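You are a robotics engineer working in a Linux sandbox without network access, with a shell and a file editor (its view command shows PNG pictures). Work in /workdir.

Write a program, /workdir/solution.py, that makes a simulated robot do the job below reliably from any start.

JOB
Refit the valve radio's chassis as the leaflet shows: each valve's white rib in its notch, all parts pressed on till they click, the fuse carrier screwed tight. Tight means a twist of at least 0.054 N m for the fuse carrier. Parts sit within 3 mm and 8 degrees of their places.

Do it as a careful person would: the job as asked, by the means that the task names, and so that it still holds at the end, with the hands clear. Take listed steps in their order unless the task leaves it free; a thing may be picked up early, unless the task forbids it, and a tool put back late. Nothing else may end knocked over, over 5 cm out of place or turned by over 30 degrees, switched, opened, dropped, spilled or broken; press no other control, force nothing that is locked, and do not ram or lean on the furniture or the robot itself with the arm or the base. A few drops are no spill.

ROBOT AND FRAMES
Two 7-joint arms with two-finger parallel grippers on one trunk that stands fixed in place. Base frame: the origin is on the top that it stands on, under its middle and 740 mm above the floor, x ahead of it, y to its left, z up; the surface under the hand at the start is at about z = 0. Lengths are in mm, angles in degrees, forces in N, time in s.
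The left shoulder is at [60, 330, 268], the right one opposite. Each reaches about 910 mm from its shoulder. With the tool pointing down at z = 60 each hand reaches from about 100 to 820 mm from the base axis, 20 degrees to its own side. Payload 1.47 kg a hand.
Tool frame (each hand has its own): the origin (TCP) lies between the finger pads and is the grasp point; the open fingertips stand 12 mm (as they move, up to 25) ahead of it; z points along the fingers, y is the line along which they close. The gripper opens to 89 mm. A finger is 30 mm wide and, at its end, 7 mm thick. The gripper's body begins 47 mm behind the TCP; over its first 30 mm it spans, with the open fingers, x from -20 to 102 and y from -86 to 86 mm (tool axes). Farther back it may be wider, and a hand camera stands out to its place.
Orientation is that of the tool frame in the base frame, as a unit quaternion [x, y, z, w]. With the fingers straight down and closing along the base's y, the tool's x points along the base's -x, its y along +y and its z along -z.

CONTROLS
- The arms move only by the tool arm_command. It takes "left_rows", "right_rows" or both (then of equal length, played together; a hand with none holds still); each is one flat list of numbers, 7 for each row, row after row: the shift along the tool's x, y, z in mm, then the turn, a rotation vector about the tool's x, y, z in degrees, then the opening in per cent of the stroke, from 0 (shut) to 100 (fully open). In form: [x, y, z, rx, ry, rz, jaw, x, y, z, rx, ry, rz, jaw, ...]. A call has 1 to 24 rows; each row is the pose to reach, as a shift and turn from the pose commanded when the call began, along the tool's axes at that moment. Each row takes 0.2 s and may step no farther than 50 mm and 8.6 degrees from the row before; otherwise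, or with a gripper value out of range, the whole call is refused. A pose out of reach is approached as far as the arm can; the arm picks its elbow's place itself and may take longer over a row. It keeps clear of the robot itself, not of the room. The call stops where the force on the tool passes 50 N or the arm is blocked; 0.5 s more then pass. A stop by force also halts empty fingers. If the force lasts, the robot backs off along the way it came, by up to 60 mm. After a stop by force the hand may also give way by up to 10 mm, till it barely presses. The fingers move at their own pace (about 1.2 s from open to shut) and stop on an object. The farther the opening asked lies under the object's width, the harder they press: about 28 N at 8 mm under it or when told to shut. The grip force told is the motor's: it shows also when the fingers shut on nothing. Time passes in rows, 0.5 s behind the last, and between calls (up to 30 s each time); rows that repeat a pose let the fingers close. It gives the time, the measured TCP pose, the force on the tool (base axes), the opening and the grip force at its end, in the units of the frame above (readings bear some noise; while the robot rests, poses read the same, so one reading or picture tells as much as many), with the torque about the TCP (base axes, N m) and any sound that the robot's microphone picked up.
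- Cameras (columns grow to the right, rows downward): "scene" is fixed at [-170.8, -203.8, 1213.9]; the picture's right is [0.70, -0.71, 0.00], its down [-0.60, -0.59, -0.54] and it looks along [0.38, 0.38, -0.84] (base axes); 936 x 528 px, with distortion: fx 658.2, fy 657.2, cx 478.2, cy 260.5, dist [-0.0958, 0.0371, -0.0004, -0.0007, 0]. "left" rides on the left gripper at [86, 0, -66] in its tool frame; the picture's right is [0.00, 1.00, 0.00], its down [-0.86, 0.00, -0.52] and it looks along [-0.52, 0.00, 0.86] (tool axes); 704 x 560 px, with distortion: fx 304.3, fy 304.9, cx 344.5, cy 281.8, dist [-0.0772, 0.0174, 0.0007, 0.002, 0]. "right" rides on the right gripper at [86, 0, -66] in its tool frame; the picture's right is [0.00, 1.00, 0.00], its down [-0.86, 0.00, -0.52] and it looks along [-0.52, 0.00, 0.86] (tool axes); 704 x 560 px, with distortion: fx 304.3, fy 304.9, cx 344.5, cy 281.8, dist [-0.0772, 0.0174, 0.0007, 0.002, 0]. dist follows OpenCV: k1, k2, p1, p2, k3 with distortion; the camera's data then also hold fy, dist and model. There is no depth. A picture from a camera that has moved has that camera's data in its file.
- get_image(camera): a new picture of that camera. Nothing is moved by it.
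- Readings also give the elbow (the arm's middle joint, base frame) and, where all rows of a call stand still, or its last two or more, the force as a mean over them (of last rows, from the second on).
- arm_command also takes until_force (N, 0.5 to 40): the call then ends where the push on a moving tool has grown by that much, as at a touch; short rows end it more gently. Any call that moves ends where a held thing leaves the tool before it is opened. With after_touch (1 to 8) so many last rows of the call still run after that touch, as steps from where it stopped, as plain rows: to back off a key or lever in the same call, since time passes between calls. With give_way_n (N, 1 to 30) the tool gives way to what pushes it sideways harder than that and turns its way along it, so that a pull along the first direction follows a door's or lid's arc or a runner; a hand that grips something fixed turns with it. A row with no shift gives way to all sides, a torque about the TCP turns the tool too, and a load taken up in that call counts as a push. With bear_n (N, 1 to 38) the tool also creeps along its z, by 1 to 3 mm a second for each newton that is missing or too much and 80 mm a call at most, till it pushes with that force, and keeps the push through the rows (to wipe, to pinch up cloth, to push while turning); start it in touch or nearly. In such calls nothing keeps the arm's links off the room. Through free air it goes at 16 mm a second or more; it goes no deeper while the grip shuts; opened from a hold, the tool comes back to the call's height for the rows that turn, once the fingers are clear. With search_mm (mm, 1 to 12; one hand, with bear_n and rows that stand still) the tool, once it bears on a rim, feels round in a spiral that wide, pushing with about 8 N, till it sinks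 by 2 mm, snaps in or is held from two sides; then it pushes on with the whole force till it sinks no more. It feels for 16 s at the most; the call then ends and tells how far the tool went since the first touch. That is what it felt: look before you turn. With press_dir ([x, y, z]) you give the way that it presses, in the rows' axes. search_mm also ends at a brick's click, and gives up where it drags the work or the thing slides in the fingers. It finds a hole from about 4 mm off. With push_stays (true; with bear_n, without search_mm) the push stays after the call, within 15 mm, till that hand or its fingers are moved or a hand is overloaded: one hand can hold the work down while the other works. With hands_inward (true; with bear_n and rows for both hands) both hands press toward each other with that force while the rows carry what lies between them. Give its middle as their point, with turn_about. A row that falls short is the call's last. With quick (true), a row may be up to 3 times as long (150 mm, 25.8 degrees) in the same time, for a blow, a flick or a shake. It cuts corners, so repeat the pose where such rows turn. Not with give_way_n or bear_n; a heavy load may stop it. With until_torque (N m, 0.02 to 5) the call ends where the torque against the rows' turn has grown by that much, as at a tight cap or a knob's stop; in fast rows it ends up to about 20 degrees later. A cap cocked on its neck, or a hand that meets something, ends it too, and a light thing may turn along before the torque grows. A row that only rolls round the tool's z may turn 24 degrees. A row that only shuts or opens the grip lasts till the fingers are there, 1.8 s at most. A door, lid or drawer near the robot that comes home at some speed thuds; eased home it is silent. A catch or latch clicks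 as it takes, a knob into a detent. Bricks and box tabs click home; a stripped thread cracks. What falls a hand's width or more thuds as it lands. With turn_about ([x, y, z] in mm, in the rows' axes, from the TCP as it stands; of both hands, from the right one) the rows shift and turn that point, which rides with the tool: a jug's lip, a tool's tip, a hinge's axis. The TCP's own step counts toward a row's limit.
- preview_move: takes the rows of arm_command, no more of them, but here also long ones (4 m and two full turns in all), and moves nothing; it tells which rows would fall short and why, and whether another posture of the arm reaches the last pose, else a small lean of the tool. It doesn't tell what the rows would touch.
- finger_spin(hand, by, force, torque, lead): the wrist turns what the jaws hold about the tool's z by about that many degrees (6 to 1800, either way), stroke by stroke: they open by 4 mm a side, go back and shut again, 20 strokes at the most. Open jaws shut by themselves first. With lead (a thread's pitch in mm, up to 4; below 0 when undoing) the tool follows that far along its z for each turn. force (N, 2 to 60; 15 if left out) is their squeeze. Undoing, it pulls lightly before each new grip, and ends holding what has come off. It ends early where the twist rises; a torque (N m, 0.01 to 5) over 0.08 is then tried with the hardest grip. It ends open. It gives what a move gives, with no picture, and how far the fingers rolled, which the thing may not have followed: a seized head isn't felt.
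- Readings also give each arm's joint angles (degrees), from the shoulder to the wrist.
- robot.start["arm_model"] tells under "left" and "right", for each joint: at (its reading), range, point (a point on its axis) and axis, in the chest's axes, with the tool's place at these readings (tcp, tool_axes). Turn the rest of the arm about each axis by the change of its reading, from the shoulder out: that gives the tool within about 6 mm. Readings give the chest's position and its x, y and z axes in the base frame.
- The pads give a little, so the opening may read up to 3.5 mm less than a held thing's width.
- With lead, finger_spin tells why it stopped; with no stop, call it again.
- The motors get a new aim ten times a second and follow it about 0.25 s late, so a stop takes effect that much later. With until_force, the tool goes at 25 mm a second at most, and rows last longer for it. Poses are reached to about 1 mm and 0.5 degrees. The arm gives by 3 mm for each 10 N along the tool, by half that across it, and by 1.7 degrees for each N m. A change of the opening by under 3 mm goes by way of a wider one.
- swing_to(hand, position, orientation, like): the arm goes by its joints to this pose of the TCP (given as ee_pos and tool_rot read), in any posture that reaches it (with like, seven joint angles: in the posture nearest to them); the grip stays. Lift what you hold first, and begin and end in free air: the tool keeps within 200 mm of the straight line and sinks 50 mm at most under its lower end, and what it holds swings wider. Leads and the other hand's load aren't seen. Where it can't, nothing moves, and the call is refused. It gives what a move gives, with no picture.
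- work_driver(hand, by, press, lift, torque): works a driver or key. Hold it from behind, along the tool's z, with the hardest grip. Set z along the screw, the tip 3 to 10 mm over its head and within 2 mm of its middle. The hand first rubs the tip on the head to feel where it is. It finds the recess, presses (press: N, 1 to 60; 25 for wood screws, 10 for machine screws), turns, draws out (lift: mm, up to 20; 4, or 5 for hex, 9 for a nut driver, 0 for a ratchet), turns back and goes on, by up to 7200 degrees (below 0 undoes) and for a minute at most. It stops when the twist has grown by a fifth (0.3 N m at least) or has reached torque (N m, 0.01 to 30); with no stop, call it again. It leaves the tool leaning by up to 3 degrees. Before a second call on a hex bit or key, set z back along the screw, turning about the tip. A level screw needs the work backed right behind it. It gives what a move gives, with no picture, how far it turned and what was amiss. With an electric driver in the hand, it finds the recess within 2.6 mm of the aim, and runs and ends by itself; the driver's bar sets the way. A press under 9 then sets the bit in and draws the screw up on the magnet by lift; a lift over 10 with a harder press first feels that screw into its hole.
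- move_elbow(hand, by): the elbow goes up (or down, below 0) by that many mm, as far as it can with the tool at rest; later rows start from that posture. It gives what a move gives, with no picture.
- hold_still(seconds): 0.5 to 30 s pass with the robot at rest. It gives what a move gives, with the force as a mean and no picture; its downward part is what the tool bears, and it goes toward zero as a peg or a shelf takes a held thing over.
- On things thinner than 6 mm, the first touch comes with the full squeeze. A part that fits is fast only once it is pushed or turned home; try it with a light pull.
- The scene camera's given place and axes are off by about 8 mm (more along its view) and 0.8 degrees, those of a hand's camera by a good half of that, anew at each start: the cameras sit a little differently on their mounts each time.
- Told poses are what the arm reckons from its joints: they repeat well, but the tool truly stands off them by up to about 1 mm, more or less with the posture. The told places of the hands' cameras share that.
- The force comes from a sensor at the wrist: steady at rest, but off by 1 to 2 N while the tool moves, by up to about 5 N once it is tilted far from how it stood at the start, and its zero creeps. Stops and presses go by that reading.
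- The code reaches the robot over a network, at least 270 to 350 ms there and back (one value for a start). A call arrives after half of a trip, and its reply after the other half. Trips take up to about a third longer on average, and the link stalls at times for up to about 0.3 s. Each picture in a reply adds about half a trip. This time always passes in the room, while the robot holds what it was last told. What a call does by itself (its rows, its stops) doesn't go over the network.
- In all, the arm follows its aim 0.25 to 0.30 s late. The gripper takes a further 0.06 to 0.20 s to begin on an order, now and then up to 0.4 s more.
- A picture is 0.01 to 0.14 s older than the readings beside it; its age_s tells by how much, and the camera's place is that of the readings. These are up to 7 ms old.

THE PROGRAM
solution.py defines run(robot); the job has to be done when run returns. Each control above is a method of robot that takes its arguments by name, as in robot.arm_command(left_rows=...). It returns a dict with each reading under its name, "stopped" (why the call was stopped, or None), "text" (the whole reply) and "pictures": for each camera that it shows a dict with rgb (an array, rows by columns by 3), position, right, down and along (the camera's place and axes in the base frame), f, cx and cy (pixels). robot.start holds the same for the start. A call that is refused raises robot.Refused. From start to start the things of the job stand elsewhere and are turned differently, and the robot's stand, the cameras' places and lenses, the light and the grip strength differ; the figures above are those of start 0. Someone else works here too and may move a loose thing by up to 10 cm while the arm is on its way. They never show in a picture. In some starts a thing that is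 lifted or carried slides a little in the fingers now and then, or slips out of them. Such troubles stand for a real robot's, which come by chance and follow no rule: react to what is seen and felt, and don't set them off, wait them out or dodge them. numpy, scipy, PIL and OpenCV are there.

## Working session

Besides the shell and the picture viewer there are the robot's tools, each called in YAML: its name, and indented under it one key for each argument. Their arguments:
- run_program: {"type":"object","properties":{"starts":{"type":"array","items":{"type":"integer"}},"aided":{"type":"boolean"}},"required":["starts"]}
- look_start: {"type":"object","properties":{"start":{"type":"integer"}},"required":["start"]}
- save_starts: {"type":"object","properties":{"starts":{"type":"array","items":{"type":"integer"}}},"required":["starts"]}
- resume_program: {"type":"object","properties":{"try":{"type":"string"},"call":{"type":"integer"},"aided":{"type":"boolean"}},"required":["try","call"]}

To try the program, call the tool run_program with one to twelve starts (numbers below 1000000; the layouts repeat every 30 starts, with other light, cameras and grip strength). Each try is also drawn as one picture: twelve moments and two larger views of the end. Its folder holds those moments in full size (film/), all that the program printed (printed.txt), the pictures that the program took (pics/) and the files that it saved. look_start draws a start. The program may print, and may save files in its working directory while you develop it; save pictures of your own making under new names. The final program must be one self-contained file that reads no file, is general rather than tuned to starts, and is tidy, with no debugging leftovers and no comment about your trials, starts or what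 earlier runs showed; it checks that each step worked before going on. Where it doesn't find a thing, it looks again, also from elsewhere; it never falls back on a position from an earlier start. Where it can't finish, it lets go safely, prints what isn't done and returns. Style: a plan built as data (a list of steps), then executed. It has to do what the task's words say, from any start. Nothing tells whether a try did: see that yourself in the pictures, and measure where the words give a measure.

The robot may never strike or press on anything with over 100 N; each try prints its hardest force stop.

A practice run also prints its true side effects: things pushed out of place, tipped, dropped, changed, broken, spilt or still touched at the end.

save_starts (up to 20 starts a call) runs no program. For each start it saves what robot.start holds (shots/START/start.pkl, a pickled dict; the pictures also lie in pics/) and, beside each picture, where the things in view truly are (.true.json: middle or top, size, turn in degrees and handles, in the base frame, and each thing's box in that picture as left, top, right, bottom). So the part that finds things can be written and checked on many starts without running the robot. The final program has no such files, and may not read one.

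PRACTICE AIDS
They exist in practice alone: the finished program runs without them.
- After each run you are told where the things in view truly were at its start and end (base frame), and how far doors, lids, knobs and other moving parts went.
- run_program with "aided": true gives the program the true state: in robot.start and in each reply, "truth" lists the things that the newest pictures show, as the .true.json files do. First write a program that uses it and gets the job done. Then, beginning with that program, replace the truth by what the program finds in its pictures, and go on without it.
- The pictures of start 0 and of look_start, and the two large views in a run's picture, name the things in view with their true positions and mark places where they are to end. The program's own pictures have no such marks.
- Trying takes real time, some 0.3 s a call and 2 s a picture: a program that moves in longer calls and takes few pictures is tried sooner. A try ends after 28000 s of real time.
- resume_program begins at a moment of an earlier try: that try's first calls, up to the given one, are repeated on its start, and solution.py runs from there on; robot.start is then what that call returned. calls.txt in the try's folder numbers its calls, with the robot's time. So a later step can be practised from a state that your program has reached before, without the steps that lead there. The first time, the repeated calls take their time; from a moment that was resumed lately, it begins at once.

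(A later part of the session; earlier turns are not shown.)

```bash
cd /workdir; cat src/i_plan.py src/j_scout.py
```

```text
# ---------------------------------------------------------------- choosing grips and postures

FINGER_ROOM = 5.0
PITCHES = (0, 15, 30, 45)
Stop = namedtuple("Stop", "cost joints lift")


class Grip(namedtuple("Grip", "position axes width")):
    """The tool in a part's frame, and the part's width between the pads; one grip or an array of them."""

    def tool(self, thing):
        return thing.foot + self.position @ thing.axes.T, thing.axes @ self.axes

    def part(self, kind, position, axes):
        own = axes @ self.axes.T
        return Thing(kind, position - own @ self.position, own)

    def single(self, index):
        return Grip(self.position[index], self.axes[index], self.width)

    def turned(self, yaws):
        """The same grip at other places round the part's axis."""
        return Grip(turn(2, yaws) @ self.position, turn(2, yaws) @ self.axes, self.width)


def like_turns(kind):
    """The turns about its axis that leave a part the same."""
    return np.arange(0, 360, 360 / (kind.symmetry or 24))


def grips(thing, pitch, tight=False):
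    """Arrays of grips that lean by this much from a part's axis; for a tight spot also high and off-centre ones."""
    kind = thing.kind
    sides = [(np.arange(0, 360, 15), kind.radius)]
    if kind.breadth:
        sides = [((90, 270), kind.radius), ((0, 180), kind.breadth)]
    floors = {kind.floor, max(kind.floor, kind.waist()[-1] - 12)} if tight else {kind.floor}
    for (yaws, half), lean in itertools.product(sides, {pitch, -pitch}):
        yaw, floor, shift = np.array(list(itertools.product(yaws, floors, (0, -8, 8) if tight else (0,))), float).T
        axes = tool_axes(yaw, lean)
        height = floor + 10.3 * math.cos(math.radians(pitch)) + 15 * math.sin(math.radians(pitch))
        grip = Grip(np.outer(height, UP) + shift[:, None] * turn(2, yaw)[..., 0] - 14 * axes[..., 2], axes, 2 * half)
        positions, frames = grip.tool(thing)
        if not thing.standing:
            tips = carry_balls(hand_balls(grip.width)[len(BODY_BALLS):], positions, frames) @ (0, 0, 1, -1)
            rise = np.maximum(thing.rings(8)[..., 2].min() + 4 - tips.min(-1), 0)
            grip = grip._replace(position=grip.position + np.outer(rise, thing.axes[2]))
        x, _, z = np.moveaxis((np.outer(kind.waist(), UP) - grip.position[:, None]) @ axes, -1, 0)
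        upright = carry_balls(BODY_BALLS, grip.position, axes) @ (0, 0, 1, -1)
        sound = (((abs(x) < 14.5) & (z > -12) & (z < 24)).sum(-1) > 6) & (upright.min(-1) > 7)
        sound &= (abs(frames[:, 2, 1]) < 0.1) & (frames[:, 2, 2] < -0.4)
        if sound.any():
            yield grip.single(sound)


def squeezed(width):
    """Balls that cover the gripper while it closes on this width and opens again."""
    return np.r_[hand_balls(width + 2 * FINGER_ROOM), hand_balls(width)[len(BODY_BALLS):]]


class Planner:
    """Finds how a hand can get to a part and to the part's place, while the other hand is parked."""

    def __init__(self, arms, bench):
        self.arms, self.bench = arms, bench

    def parkings(self, hand):
        """Clear postures with the hand high up, those farthest from the other arm first."""
        joints = np.array([(q1, q2, 0, q4, 0, 180 - q2 - q4, self.arms.joints(hand)[6].clip(-100, 100))
                           for q1 in range(-75, 31, 15) for q2, q4 in ((-20, 110), (-30, 125))], float)
        spare = self.arms.gaps(hand, joints, self.bench.airspace(), hand_balls(FULL_OPENING), self.arms.balls(OTHER[hand])[:8])
        return joints[spare[:, 0] > min(30, spare[:, 0].max() - 1)]

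    def parked(self, hand):
        return self.arms.balls(hand, self.parkings(hand)[0])

    def clearance(self, grip, thing, ways):
        """The gripper's least room on its way out from a part in these directions; none if the part would catch."""
        obstacles, steps = self.bench.obstacles(but=thing), np.array([0, 12, 25, 45, 70, 100])
        obstacles = [each for each in obstacles if prism_gaps(np.r_[thing.middle, 0], [each]) < 300]
        shifts = np.pad(steps[:, None] * ways[..., None, :], ((0, 0), (0, 0), (0, 1)))[:, :, None]
        balls = carry_balls(squeezed(grip.width), *grip.tool(thing))
        room = tool_gap(balls, obstacles)
        free = room > 0
        room[free] = tool_gap(balls[free, None] + shifts[free], obstacles).min(-1)
        part = prism_gaps(thing.balls() + shifts, obstacles).min(-1)
        return np.where(part.min(-1) >= np.minimum(part[:, 0] - 0.5, 1), room, -1)

    def stops(self, hand, grip, thing, tight=False):
        """For each grip on a part there: the cost, the posture in the free air above it, and the way up to that."""
        (positions, axes), gripper, others = grip.tool(thing), squeezed(grip.width), self.parked(OTHER[hand])
        costs, joints, lifts = np.full(len(axes), np.inf), np.zeros((len(axes), 7)), np.zeros((len(axes), 3))
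        ways = [UP + slant * np.cross(axes[:, :, 1], UP) for slant in ((0, 0.6, -0.6) if tight else (0,))]
        rooms = np.array([self.clearance(grip, thing, way).clip(None, 8) for way in ways])
        room, ways = rooms.max(0), np.array(ways)[rooms.argmax(0), np.arange(len(axes))]
        free = np.argsort(-room, kind="stable")[:min((room > 1.5).sum(), 48)]
        if len(free):
            balls = carry_balls(gripper, positions[free], axes[free])
            balls = np.concatenate([balls, np.tile(thing.balls(), (len(free), 1, 1))], 1)
            rises = np.arange(12, 200, 12.0)[:, None, None] * ways[free]
            high = tool_gap(balls + np.pad(rises, ((0, 0), (0, 0), (0, 1)))[:, :, None], self.bench.skyline()) > 20
            lifts[free] = rises[np.where(high.any(0), high.argmax(0), -1), np.arange(len(free))]
            joints[free], costs[free] = self.arms.settle(
                hand, positions[free] + lifts[free], axes[free], self.bench.airspace(), gripper, others,
                room=2, ranks=range(0, 60, 4) if tight else (0, 3, 7, 12, 20))
            free = free[np.isfinite(costs[free])]
        if len(free):
            way = glide(hand, joints[free], -lifts[free], 3)
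            spare = self.arms.gaps(hand, np.nan_to_num(way), self.bench.obstacles(but=thing), gripper, others).min(1)
            good = np.isfinite(way).all((1, 2)) & (spare >= (1, 20, 35)).all(-1)
            strain = abs(way[:, -1] - joints[free]).max(-1) / 4 + np.maximum(posture_cost(way[:, -1]) - 30, 0)
            costs[free] += np.where(good, strain + 4 * (8 - room[free]), np.inf)
        return Stop(costs, joints, lifts)

    def fetching(self, thing, target, pitches, busy, tight=False):
        """The hand, grip and stop to pick a part with, so that it can go on to a target (None: anywhere)."""
        best = (np.inf, None)
        for pitch, hand in itertools.product(pitches, sorted(HANDS, key=lambda hand: hand != busy)):
            extra = 1.5 * abs(pitch - pitches[0]) + 20 * (hand != busy)
            reach = max(length(each.middle - SHOULDER[hand]) for each in (thing, target or thing))
            for grip in grips(thing, pitch, tight) if extra + 20 < best[0] and reach < 900 else ():
                stops = self.stops(hand, grip, thing, tight)
                costs = stops.cost + extra + self.dislike(hand, grip, thing)
                if target and costs.min() < best[0]:
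                    costs = costs + self.onward(hand, grip, target, np.isfinite(costs))
                index = costs.argmin()
                if costs[index] < best[0]:
                    best = costs[index], (hand, grip.single(index), Stop(*(each[index] for each in stops)))
        return best[1]

    def shifting(self, thing, busy):
        """Any way to pick a part up, in order to stand it elsewhere."""
        plain, tight = (PITCHES, (0, 8, 15, 23, 30, 38, 45, 60)) if thing.standing else ((45,), (45, 53, 38, 60, 30))
        return self.fetching(thing, None, plain, busy) or self.fetching(thing, None, tight, busy, tight=True)

    def hindrances(self, thing, busy):
        """The loose parts without which a part could be picked up."""
        loose = self.bench.loose
        near = sorted((other for other in loose if other is not thing and other.kind is not BLOCK
                       and length(other.middle - thing.middle) < 200), key=lambda other: length(other.middle - thing.middle))
        for group in [[other] for other in near[:4]] + [near[:count] for count in range(2, len(near) + 1)]:
            self.bench.loose = [other for other in loose if other not in group]
            freed = self.shifting(thing, busy)
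            self.bench.loose = loose
            if freed:
                return group[::-1]
        return []

    @staticmethod
    def dislike(hand, grip, thing):
        """The cost of grips like those that have failed, and of those that turn a rib from the camera."""
        costs = np.zeros(len(grip.axes))
        for failed_hand, failed_axes in thing.failed:
            alike = np.einsum("nij,ij->n", grip.tool(thing)[1], failed_axes) > 2.75
            costs += alike * (80 if failed_hand == hand else 40)
        return costs + 20 * (thing.kind.symmetry == 1) * (1 - grip.axes[:, 0, 0])

    def onward(self, hand, grip, target, wanted):
        """For each wanted grip the cost of putting the part on the target, in the best of its like turns."""
        costs, wanted = np.full(len(wanted), np.inf), np.flatnonzero(wanted)
        if target.kind.symmetry == 1:
            costs[wanted] = self.stops(hand, grip.single(wanted), target).cost
        else:
            costs[wanted] = self.stops(hand, grip.single(wanted[0]).turned(like_turns(target.kind)), target).cost.min()
        return costs

    def putting(self, hand, grip, target, yaws):
        """The target in the best of these turns, and the stop above it; None where there is no way."""
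        stops = self.stops(hand, grip.turned(yaws), target)
        index = stops.cost.argmin()
        if not np.isfinite(stops.cost[index]):
            return None
        return Thing(target.kind, target.foot, target.axes @ turn(2, yaws[index])), Stop(*(each[index] for each in stops))

    def spots(self, hand, near):
        """Free spots on the table that a hand can reach, the roomiest and handiest first."""
        bench = self.bench
        cells = bench.cells * (1, 1, 0)
        room = np.minimum(prism_gaps(np.c_[cells + UP, 0 * bench.covered], bench.obstacles()),
                          prism_gaps(np.c_[cells + 100 * UP, 0 * bench.covered], bench.room()) - 60)
        reach = np.array([length((cells - SHOULDER[each])[:, :2]) for each in (hand, near)])
        usable = (bench.on_table(cells, 90) & (cells[:, 1] > bench.leaflet[1] - 390) & (bench.covered > 0.5)
                  & (room > 42) & ((reach > 170) & (reach < 760)).all(0))
        worth = np.minimum(room, 110) - 0.4 * np.maximum(abs(reach - 430) - 140, 0).sum(0) - 0.05 * bench.off_chassis(cells)
        chosen = []
        for cell in cells[usable][np.argsort(-worth[usable])]:
            if all(length(cell - other) > 50 for other in chosen):
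                chosen.append(cell)
        return chosen


# ---------------------------------------------------------------- looking round

class Scout:
    """Takes the hands' cameras to where they show what is still unknown."""

    def __init__(self, arms, bench, planner):
        self.arms, self.bench, self.planner = arms, bench, planner
        self.random = np.random.default_rng(0)
        self.busy = None
        self.mounts = {}
        for hand in HANDS:
            (eye, sight), (position, axes) = bench.view(hand, arms.reply["pictures"]).told, arms.pose(hand)
            self.mounts[hand] = (eye - position) @ axes, axes.T @ sight

    def park(self, hand):
        for joints in self.planner.parkings(hand)[:4]:
            if self.arms.route(hand, joints, self.bench.airspace()) is not None:
                return self.arms.swing(hand, joints, self.bench.airspace())
        raise NoWay(f"the {hand} arm cannot get out of the way")

    def go(self, hand, joints):
        """Swing an arm into a posture, with the other one parked."""
        if self.busy != hand:
            self.park(OTHER[hand])
            self.busy = hand
        self.arms.swing(hand, joints, self.bench.airspace())

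    def visit(self, targets, worth, distances, hands=HANDS):
        """Bring a camera to the most rewarding of some poses that face the targets; returns its hand."""
        options, count = [], 70
        for hand in hands:
            offset, sight = self.mounts[hand]
            axes = tool_axes(self.random.uniform(0, 360, count), self.random.choice((-30, -15, 0, 0, 15, 30), count))
            rays = axes @ sight @ unit(np.array([0, -0.25, 1]))
            eyes = self.random.choice(targets, count) - rays * self.random.uniform(*distances, (count, 1))
            joints, costs = self.arms.settle(hand, eyes - axes @ offset, axes, self.bench.airspace(),
                                             hand_balls(self.arms.opening(hand)), self.planner.parked(OTHER[hand]))
            for i in np.flatnonzero(costs < 130):
                gain = worth(hand, eyes[i], axes[i] @ sight, self.arms.balls(hand, joints[i]))
                options.append((gain / (80 + costs[i] + 30 * (hand != self.busy)), hand, joints[i]))
        for gain, hand, joints in sorted(options, key=lambda option: -option[0])[:5]:
            if gain > 0:
                try:
                    self.go(hand, joints)
                    return hand
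                except NoWay:
                    continue
        return None

    def find_chassis(self, views):
        """Look over the table from high up till the chassis and the leaflet are found."""
        bench, unseen = self.bench, np.ones(len(self.bench.cells), bool)

        def worth(_, eye, axes, own):
            return (bench.clarity(eye, axes, bench.cells[unseen], own) > 0.35).sum()

        for attempt in range(10):
            hand = self.visit(bench.cells[unseen], worth, (470, 600))
            if hand:
                views.append(bench.view(hand))
                unseen &= bench.clarity(*views[-1].told, bench.cells, self.arms.balls(hand)) < 0.35
            if attempt >= 2 and bench.locate(views):
                return
            unseen |= unseen.mean() < 0.2
        raise Trouble("the chassis or its leaflet is nowhere to be seen")

    def calibrate(self, hand):
        """Pictures of the chassis with the hand turned all ways, which tell how its camera sits."""
        points, yaws, views = self.bench.chassis.place(self.bench.chassis.points[::6]), [], []

        def worth(_, eye, axes, own):
            novelty = min([80, *abs(wrap(np.array(yaws) - bearing(axes[:, 0])))]) + 5
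            return novelty * self.bench.clarity(eye, axes, points, own).clip(0, 1).sum()

        for _ in range(4):
            if self.visit(points, worth, (250, 400), [hand]) or self.visit(points, worth, (400, 560), [hand]):
                views.append(self.bench.look(hand).view)
                yaws.append(bearing(views[-1].axes[:, 0]))
        return views

    def sweep(self, clarity, done=lambda: False, views=None):
        """Look at the table till all of it has been seen this clearly, or till the search is done."""
        bench = self.bench
        for _ in range(16):
            beyond = (0, 0 if bench.edge_found else 120, 0)
            wanted = (bench.on_table(bench.cells - beyond, 15) & (bench.covered < clarity)
                      & (prism_gaps(np.c_[bench.cells, 0 * bench.covered], bench.room()[:-2] + bench.built()[:1]) > 10))
            cells = bench.cells[wanted]

            def worth(_, eye, axes, own):
                return (bench.clarity(eye, axes, cells, own) > clarity).sum() - 2

            hand = not done() and len(cells) and self.visit(cells, worth, (170 / clarity, 230 / clarity))
            if not hand:
                return
            view = bench.look(hand).view
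            if views is not None:
                views.append(view)
                bench.measure_edges(views)

    def survey(self):
        views = [self.bench.view(camera, self.arms.robot.start["pictures"]) for camera in ("scene", *HANDS)]
        self.find_chassis(views)
        self.bench.measure_edges(views)
        for hand in sorted(HANDS, key=lambda hand: length(self.bench.chassis.place((0, 0, 0)) - SHOULDER[hand])):
            views += self.calibrate(hand)
        self.bench.measure_edges(views)
        self.sweep(0.58, views=views)

    def find(self, kind):
        """The loose parts of a kind; where none is known, the table is searched anew, and closer."""
        for clarity in (0.58, 0.8, 1.0):
            if not self.bench.stock(kind):
                self.bench.covered[:] = 0
                self.sweep(clarity, done=lambda: self.bench.stock(kind))
        return self.bench.stock(kind)

    def find_rib(self, valve):
        """Look at a standing valve from round about till its rib shows; tells whether it did."""
        outward = circle(1, 0, 36)
        for _ in range(5):
            if valve not in self.bench.loose or rib_bearing(valve.stripes) is not None:
                break
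            points, others = valve.foot + 15 * outward + 4 * UP, self.bench.obstacles(but=valve)
            unseen = 0.02 + (valve.stripes[1, ::5] < 0.05)

            def worth(_, eye, axes, own):
                facing = (unit(eye - points) * outward).sum(-1) * 304 / length(eye - points)
                shown = (self.bench.clarity(eye, axes, points, own) > 0) & ~hidden(eye, points, others)
                return (unseen * shown * (facing > 0.5) * facing).sum()

            hand = self.visit([valve.foot + 25 * UP], worth, (200, 280))
            if hand:
                self.bench.look(hand)
        return rib_bearing(valve.stripes) is not None
```

```bash
cd /workdir; cat src/k_job.py src/x_plan.py; cat dev/harness.py dev/rec.py dev/build.sh dev/core.py; head -c 600 src/y_net.py; tail -c 400 src/y_net.py
```

```text
# ---------------------------------------------------------------- handling the parts

class Fitter:
    """Carries out the steps: picks a part up, brings it to its place, makes it fast and checks it."""

    def __init__(self, robot):
        self.robot, self.arms = robot, Arms(robot)
        self.bench = Bench(self.arms)
        self.planner = Planner(self.arms, self.bench)
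        self.scout = Scout(self.arms, self.bench, self.planner)
        self.hand = self.kind = self.grip = self.origin = None
        self.way_up = None

    def held(self):
        return self.grip.part(self.kind, *self.arms.pose(self.hand))

    def hold(self, kind, grip):
        self.kind, self.grip = kind, grip
        self.arms.load[self.hand] = grip.part(kind, np.zeros(3), np.eye(3)).balls() if grip else np.zeros((0, 4))

    def line_up(self, position, axes, **options):
        """Move to a pose, making up for how far the arm stands off its last aim."""
        (aimed_at, aimed_along), (at, along) = self.arms.aim[self.hand], self.arms.pose(self.hand)
        return self.arms.move(self.hand, position + aimed_at - at, axes @ along.T @ aimed_along, **options)

    def rise(self):
        """Back into free air, the way the hand came down."""
        if self.way_up is not None:
            (level, lift), position = self.way_up, self.arms.aim[self.hand][0]
            self.way_up = None
            if position[2] < level - 2:
                self.arms.move(self.hand, position + lift * (level - position[2]) / lift[2], step=20)

    def pick(self, thing, hand, grip, stop):
        """Close in on a loose part, looking at it again on the way down, grip it and lift it."""
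        arms, bench, planned = self.arms, self.bench, grip.tool(thing)
        self.hand = hand
        thing.failed.append((hand, planned[1]))
        self.scout.go(hand, stop.joints)
        self.way_up = planned[0][2] + stop.lift[2], stop.lift
        arms.move(hand, jaw=grip.width + 2 * FINGER_ROOM, dwell=2)
        tips = carry_balls(hand_balls(grip.width), *planned)[len(BODY_BALLS):] @ (0, 0, 1, -1)
        way = stop.lift / stop.lift[2]
        for height in (min(thing.prism().top - tips.min() + 8, stop.lift[2]), 0):
            bench.look(hand)
            if thing.seen != bench.looks:
                thing.trust -= 1
                raise Trouble(f"the {thing.kind.name} is not seen where it was")
            position, axes = grip.tool(thing)
            if (length(position - planned[0]) > 12 or length(spin_of(axes.T @ planned[1])) > 15
                    or tool_gap(carry_balls(squeezed(grip.width), position, axes), bench.obstacles(but=thing)) < 0):
                thing.failed.pop()
                raise Trouble(f"things round the {thing.kind.name} are not as they were")
            if height:
                stopped = self.line_up(position + height * way, axes, step=15, dwell=1)
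            else:
                stopped = self.line_up(position, axes, step=5, until_force=4)
            if stopped:
                raise Trouble(f"the hand met something on its way to the {thing.kind.name}")
        position, axes = arms.pose(hand)
        position, axes = (position - thing.foot) @ thing.axes, thing.axes.T @ axes
        position -= axes[:, 1] * (position @ grip.axes[:, 1])
        arms.move(hand, jaw=grip.width - 12)
        if not self.gripping(grip.width):
            arms.move(hand, jaw=grip.width + 2 * FINGER_ROOM)
            raise Trouble(f"the fingers closed to {arms.opening(hand)} mm, not on the {thing.kind.name}")
        bench.loose.remove(thing)
        self.origin = thing
        self.hold(thing.kind, Grip(position, grip.axes, grip.width))
        bench.look(hand, self.held())
        self.rise()
        self.check_grip()

    def gripping(self, width):
        return -4 < self.arms.opening(self.hand) - width < 2.5

    def check_grip(self):
        if not self.gripping(self.grip.width):
            name = self.kind.name
            self.hold(None, None)
            raise Trouble(f"the {name} has slipped out of the fingers")

    def bring(self, target, yaws):
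        """Carry the held part over a target; returns the target in the turn that suits the arm."""
        way = self.planner.putting(self.hand, self.grip, target, yaws)
        if way is None:
            raise NoWay(f"the {self.kind.name} cannot be brought there in this grip")
        target, stop = way
        self.scout.go(self.hand, stop.joints)
        self.way_up = self.grip.tool(target)[0][2] + stop.lift[2], stop.lift
        self.check_grip()
        return target

    def let_go(self):
        """Take the load off the part, open the fingers and draw them back."""
        self.arms.move(self.hand, jaw=self.grip.width + 2 * FINGER_ROOM)
        self.hold(None, None)
        self.rise()

    def set_down(self, near):
        """Stand the held part on a free spot that the given hand reaches well."""
        for spot in self.planner.spots(self.hand, near)[:12]:
            if length(spot - self.origin.foot) < 40:
                continue
            try:
                target = self.bring(Thing(self.kind, spot, np.eye(3)), np.arange(0, 360, 15))
            except NoWay:
                continue
            self.bench.look(self.hand, self.held())
            position, axes = self.grip.tool(target)
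            balls = np.r_[carry_balls(squeezed(self.grip.width), position, axes), target.balls() + (0, 0, 25, 0)]
            if tool_gap(balls, self.bench.obstacles()) < 0:
                continue
            self.line_up(position + 20 * UP, axes, step=15)
            self.line_up(position - 6 * UP, axes, step=4, until_force=3)
            self.let_go()
            target.doubt, target.trust = 3, 2
            self.bench.loose.append(target)
            self.bench.look(self.hand)
            return
        raise Trouble(f"there is no free spot for the {self.kind.name}")

    def fit(self, step):
        """Bring the held part over its place, make it fast there and let go."""
        arms, bench, hand = self.arms, self.bench, self.hand
        turned = self.bring(bench.seated(step), like_turns(step.kind))
        yaw = bearing(turned.axes[:, 0]) - bench.chassis.yaw
        for final in (False, True):
            sighting = bench.look(hand, self.held())
            if not sighting.chassis_found and not final:
                raise Trouble("the chassis is not seen where it was")
            target = Thing(step.kind, sighting.as_told(bench.chassis.place(step.seat)), turn(2, bench.chassis.yaw + yaw))
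            position, axes = self.grip.tool(target)
            if self.line_up(position + (step.kind.entry + 5) * UP, axes, step=15, dwell=1):
                raise Trouble(f"the {step.kind.name} met something above its place")
        arms.sounds.clear()
        step.finish(self, position, axes)
        self.let_go()
        bench.fitted.append(step)
        bench.look(hand)

    def depth_left(self, position):
        return self.arms.pose(self.hand)[0][2] - position[2]

    def push(self, force, **options):
        down = -self.arms.aim[self.hand][1][2]
        return self.arms.move(self.hand, dwell=3, bear_n=force, press_dir=down.tolist(), **options)

    def press(self, position, axes):
        """Push the part down its way till it clicks."""
        arms = self.arms
        self.line_up(position - 3 * UP, axes, step=4, until_force=4)
        if "snap" not in arms.sounds and self.depth_left(position) > 4:
            self.push(8, search_mm=3)
        for force in (8, 12):
            if "snap" not in arms.sounds:
                self.push(force)
        if "snap" not in arms.sounds and self.kind is not CAN:
            raise Trouble(f"the {self.kind.name} does not click home")

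    def screw(self, position, axes):
        """Drop the carrier into its holder and turn it till it is tight."""
        arms = self.arms
        self.line_up(position - 3 * UP, axes, step=4, until_force=4)
        if self.depth_left(position) > 4:
            self.push(6, search_mm=3)
        for _ in range(4):
            arms.note(self.robot.finger_spin(hand=self.hand, by=360, force=15, torque=0.07, lead=1.0))
            arms.aim[self.hand] = arms.pose(self.hand)
            if "twist" in arms.reply["text"]:
                return
        raise Trouble("the fuse carrier does not get tight")

    def fetch(self, step):
        """Get a step's part into a hand that can fit it, or do one thing toward that."""
        planner, target = self.planner, self.bench.seated(step)
        stock = self.scout.find(step.kind)
        if not stock:
            raise Trouble(f"no {step.kind.name} is to be seen")
        pitches = (0,) if step.finish is Fitter.screw else PITCHES
        for thing in stock:
            if thing.standing and (step.kind.symmetry != 1 or self.scout.find_rib(thing)):
                if way := planner.fetching(thing, target, pitches, self.scout.busy):
                    return self.pick(thing, *way)
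        if stock[0] not in self.bench.loose:
            return None
        for group in (lambda: stock, lambda: planner.hindrances(stock[0], self.scout.busy)):
            for thing in group():
                if way := planner.shifting(thing, self.scout.busy):
                    self.pick(thing, *way)
                    return self.set_down(min(HANDS, key=lambda hand: length(target.foot - SHOULDER[hand])))
        raise Trouble(f"no hand can get at the {step.kind.name}")

    def carry_out(self, step):
        """Do one step, trying afresh after each trouble; tells whether it got done."""
        for _ in range(8):
            try:
                if self.grip:
                    self.set_down(self.hand)
                self.fetch(step)
                if self.grip:
                    self.fit(step)
                    return True
            except Trouble as trouble:
                print(f"{step.kind.name}: {trouble}")
                self.rise()
        return False


# ---------------------------------------------------------------- the plan

# A step: the kind of part, the place of its foot in the chassis' frame, and how it is made fast.
Step = namedtuple("Step", "kind seat finish")
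PLAN = [
    Step(KNOB, (5, -80, 47.6), Fitter.press),
    Step(KNOB, (69, -80, 47.6), Fitter.press),
    Step(KNOB, (133, -80, 47.6), Fitter.press),
    Step(COILS[0], (-58, -62, 45), Fitter.press),
    Step(COILS[1], (-103, -62, 45), Fitter.press),
    Step(COILS[2], (-148, -62, 45), Fitter.press),
    Step(FUSE, (146, 76, 85), Fitter.screw),
    Step(LINK, (109, 76, 82), Fitter.press),
    Step(CAPACITOR, (-12, 75, 45), Fitter.press),
    Step(CAPACITOR, (45, 75, 45), Fitter.press),
    Step(FILTER, (-75, 12, 45), Fitter.press),
    Step(FILTER, (45, 12, 45), Fitter.press),
    Step(BLUE, (105, 12, 45), Fitter.press),
    Step(GOLD, (-15, 12, 45), Fitter.press),
    Step(RED, (-135, 12, 45), Fitter.press),
    Step(SILVER, (-72, 75, 45), Fitter.press),
    Step(BLACK, (-135, 75, 45), Fitter.press),
    Step(CAN, (-135, 12, 45), Fitter.press),
    Step(CAN, (-15, 12, 45), Fitter.press),
    Step(CAN, (105, 12, 45), Fitter.press),
]


def run(robot):
    fitter = Fitter(robot)
    fitter.scout.survey()
    for step in PLAN:
        if not fitter.carry_out(step):
            print("not done:", step.kind.name)
    for hand in HANDS:
        fitter.scout.park(hand)


# ================================================================ DEV HARNESS
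import os, pickle, time
np.set_printoptions(precision=1, suppress=True, linewidth=200, floatmode='fixed')
LOG = open('log.txt', 'w'); REC = open('rec.pkl', 'wb')
def log(*a): print(*a, file=LOG, flush=True)
class Spy:
    def __init__(s, r): s.r = r; s.start = r.start; s.Refused = r.Refused; s.n = 0; s.truth = r.start.get('truth'); s.t = 0
    def __getattr__(s, name):
        def f(**kw):
            try: o = getattr(s.r, name)(**kw)
            except s.r.Refused as e: log('   REFUSED', name, str(e)[:150]); s.n += REFUSALS_COUNT; raise
            s.n += 1
            if name == 'get_image': s.truth = o.get('truth'); s.pic = {k: v for k, v in o['pictures'][kw['camera']].items() if k != 'rgb'}; return o
            h = kw.get('hand') or ('left' if 'left_rows' in kw else 'right'); s.t = o['time']
            ex = [l[:110] for l in o['text'].split('\n') if l and not re.match(r'(time|left_|right_|chest|head pan|(left|right) joints allow|stopped in|truth)', l)]
            rows = kw.get(h + '_rows')
            log('  ', s.n, name[:5], h[0], o['time'], {k: v for k, v in kw.items() if not k.endswith('rows') and k not in ('position', 'orientation', 'like', 'hand', 'press_dir')} or '', np.array(o[h + '_ee_pos']), 'F', np.array(o[h + '_wrist_force']), 'Mz', o[h + '_moment'][2], 'o', o[h + '_opening'], o[h + '_finger_force'], re.sub(r'.*hand\): ', '', o['stopped'] or '')[:50], *ex)
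            return o
        return f
REFUSALS_COUNT = 1
def truths(spy):
    T = spy.truth; T = (T['things'] if isinstance(T, dict) else T) or []
    return T
def true_near(spy, kind, middle):
    c = [t for t in truths(spy) if kind.name.endswith(t['name'].replace(' wave', ''))]
    return min(c, key=lambda t: length(np.array(t['centre']) - middle)) if c else None
def describe(spy, thing, frame=np.eye(3)):
    t = true_near(spy, thing.kind, thing.middle)
    if t is None: return 'no truth'
    y = '' if not thing.kind.symmetry else 'yaw %.1f' % wrap(t['yaw'] - 90 * (thing.kind.symmetry == 1) - bearing(thing.axes[:, 0]), 360 / thing.kind.symmetry)
    return '%s %s tilt %s' % ((np.array(t['centre']) - thing.middle) @ frame, y, t.get('tilt'))
def instrument(F):
    spy, b = F.robot, F.bench; look = b.look; F.target = None
    def look2(hand, *a, **k):
        t0 = time.process_time(); s = look(hand, *a, **k); A = F.arms; extra = ''; R = A.pose(hand)[1]; R = turn(2, bearing(R[:, 1]) - 90)
        if F.grip: extra = 'held true-est(tool) ' + describe(spy, F.held(), R)
        elif F.target is not None: extra = 'target true-est ' + describe(spy, F.target, R) + ' doubt %.1f trust %.1f%s' % (F.target.doubt, F.target.trust, '' if F.target.seen == b.looks else ' UNSEEN')
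        log('  ', spy.n, 'look', hand[0], 'chassis %d/%d' % (s.chassis_found, s.chassis_due), s.as_told(b.chassis.place((0, 0, 45))) - b.chassis.place((0, 0, 45)) if s.chassis_found else '', extra, 'cpu %.1f' % (time.process_time() - t0))
        pickle.dump(dict(call=spy.n, hand=hand, pic=spy.pic, truth=truths(spy), joints={h: A.joints(h) for h in HANDS}, opening={h: A.opening(h) for h in HANDS}, tcp=A.pose(hand), eye=s.true_eye, told_eye=(s.view.position, s.view.axes), found=s.chassis_found, state=b.chassis.state.copy(), leaflet=b.leaflet,
                         fitted=[(KINDS.index(st.kind), st.seat) for st in b.fitted], held=F.grip and (KINDS.index(F.kind), F.held().foot, F.held().axes), loose=[(KINDS.index(t.kind), t.foot, t.axes, t.trust, t.doubt, t.seen == b.looks) for t in b.loose], phase=F.phase), REC); REC.flush()
        return s
    b.look = look2; F.phase = 'survey'
    def wrapm(name, before):
        m = getattr(F, name)
        def g(*a, **k):
            F.phase = name; before(*a, **k)
            try: return m(*a, **k)
            except Trouble as e: log('TROUBLE', e); raise
            finally: F.target = None; F.phase = 'other'
        setattr(F, name, g)
    def bp(thing, hand, grip, stop): F.target = thing; log('== pick', thing.kind.name, hand, thing.foot, 'pitch %.0f' % np.degrees(np.arccos(min(1, -grip.axes[2, 2]))), 'cost %.0f' % stop.cost, 'standing' if thing.standing else 'LYING')
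    def bf(step): F.target = b.seated(step); log('== fit', step.kind.name, F.target.foot, 'tcp z %.1f' % F.grip.tool(F.target)[0][2])
    wrapm('pick', bp); wrapm('fit', bf); wrapm('set_down', lambda *a: log('== set down'))
    sv = F.scout.survey
    def survey():
        sv(); log('SURVEY', spy.t, 'chassis', b.chassis.state[12:], 'leaflet', np.array(b.leaflet), 'edges', b.edges, b.edge_found, 'stock', ''.join(str(len(b.stock(k))) for k in KINDS), 'cpu %.0f' % time.process_time())
    F.scout.survey = survey
_init, _run = Fitter.__init__, run
def _init2(self, robot): _init(self, robot); instrument(self)
Fitter.__init__ = _init2
def run(robot):
    spy = Spy(robot)
    try: _run(spy)
    finally: print('time', spy.t, 'cpu %.0f' % time.process_time()); log('END', spy.t)
from labels import *
def records(run):
    f=open(f'/workdir/runs/{run}/rec.pkl','rb'); R=[]
    while True:
        try: R.append(pickle.load(f))
        except (EOFError,pickle.UnpicklingError): break
    files=sorted(glob.glob(f'/workdir/runs/{run}/pics/*.png'),key=lambda x:int(os.path.basename(x).split('_')[0])); idx={}
    for x in files:
        if not os.path.exists(x[:-4]+'.json'): continue
        j=json.load(open(x[:-4]+'.json')); idx.setdefault(os.path.basename(x).split('_')[1][:-4],[]).append((np.array(j['position']),int(os.path.basename(x).split('_')[0]),x))
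    for r in R:
        c=[(abs(k-r['call']),x) for p,k,x in idx[r['hand']] if length(p-r['pic']['position'])<.3]; r['file']=min(c)[1] if c else None
    return [r for r in R if r['file']]
def rview(r,true=False):
    p=dict(r['pic']); p['rgb']=cv2.imread(r['file'])[...,::-1].copy(); w=View(r['hand'],p,screens(r)); w.position,w.axes=r['eye'] if true else r['told_eye']; return w
PAL=np.array([(0,0,0),(150,90,40),(200,0,255),(255,255,0),(0,255,0),(255,255,255),(255,150,150),(255,128,0),(0,255,255),(0,80,255),(200,160,0),(255,0,0),(170,170,200),(255,0,160),(0,160,130),(120,200,80)],'u1')
def shown(w,layers,crop=(slice(170,470),slice(200,500))):
    ch,h=segment(layers,w.rgb); L=cv2.resize(ch.argmax(-1).astype('u1'),None,fx=2,fy=2,interpolation=0); a=(w.rgb*1.4).clip(0,255).astype('u1'); b=a//2; b[L>0]=PAL[L[L>0]]; return [a[crop],b[crop]]
if __name__=='__main__':
    layers=unpack_network(); R=records(sys.argv[1]); ims=[]
    for c in map(int,sys.argv[2:]):
        r=[r for r in R if r['call']==c][0]; ims+=shown(rview(r),layers)
    save(sheet(ims,6))
#!/bin/bash
# build.sh [dev extra.py]
cd /workdir; cat src/[a-y]_*.py > solution.py
if [ "$1" = dev ]; then cat dev/harness.py $2 >> solution.py; fi
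python3 -m py_compile solution.py && wc -c solution.py
import sys,glob,json,time; sys.path.insert(0,'/workdir/dev')
from vw import *
for f in sorted(glob.glob('/workdir/src/[a-y]_*.py')): exec(compile(open(f).read(),f,'exec'))
np.set_printoptions(precision=2,suppress=True,linewidth=170)
LAY={int(k):v for k,v in json.load(open('/workdir/dev/layouts.json')).items()}
def screens(p): return np.concatenate([np.r_[arm_balls(h,p['joints'][h]),carry_balls(hand_balls(p['opening'][h]),*tool_pose(h,p['joints'][h]))] for h in HANDS])
def mkview(p): return View(p['hand'],p,screens(p))


# ---------------------------------------------------------------- the network's layers: taps, inputs, outputs; its weights

NETWORK_SHAPE = {
    "stem": (1, 48, 16), "e1": (9, 16, 16), "d2": (1, 64, 24), "e2": (9, 24, 24),
    "d3": (1, 96, 32), "e3": (9, 32, 32), "d4": (1, 128, 32), "e4": (9, 32, 32),
    "f4": (9, 32, 32), "u3": (1, 32, 32), "g3": (9, 32, 32), "u2": (1, 32, 24),
    "g2": (9, 24, 24), "u1": (1, 24, 16), "g1": (9, 16, 16), "out": (1, 16, 17)}
NETWORK = """
cmV|A4bZmjb{BU2*ILJMoY!^V&-3oR6Oyot2_&$e_t`s;$;ZwIAash(;EYqMGi8)QEp0_cr$cAjf>T;(9kJ@zYPDLOs-;557D#B21QG%c+Nm<smZ4C!z*YC6oPXpW{`KGeslWO+{DVLGm;c1i{rHdk^mi*){ql8v<NDTK-+TXAedkxc^`XAA_GkX~_nzw)KE(T9{^tMpo6m3m;^UWo>6fm0d|Q9vFZ`MBeCyBu|DNCd
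kJm5#%Afg8_4nWZ>UTd|-$i}nm%s6iU-<5y9iO>M*M}~=@!PAP_5ELd?*HgJ-}=Vm*?;lFHy_`?_pjypruu_ZRo{C4zrOv=U;fqg_6y(r>>GdX`+x42-~ODx
e?9)vH~Fg{^x^$yk5$kA@a=owefqt>_uV(GZ+Cq+AJ50*dVKc&?fL!3cRqW3-`}6#y}sYi@8QG#j<+B9{&zn6-fCUn{q{Hd?fc&mzV+cf*Ec?V_s@R!`p!4L
^Nr2#KW^Xu#c%9C{R`{)xbznu`TqyK3D8a
"""
```

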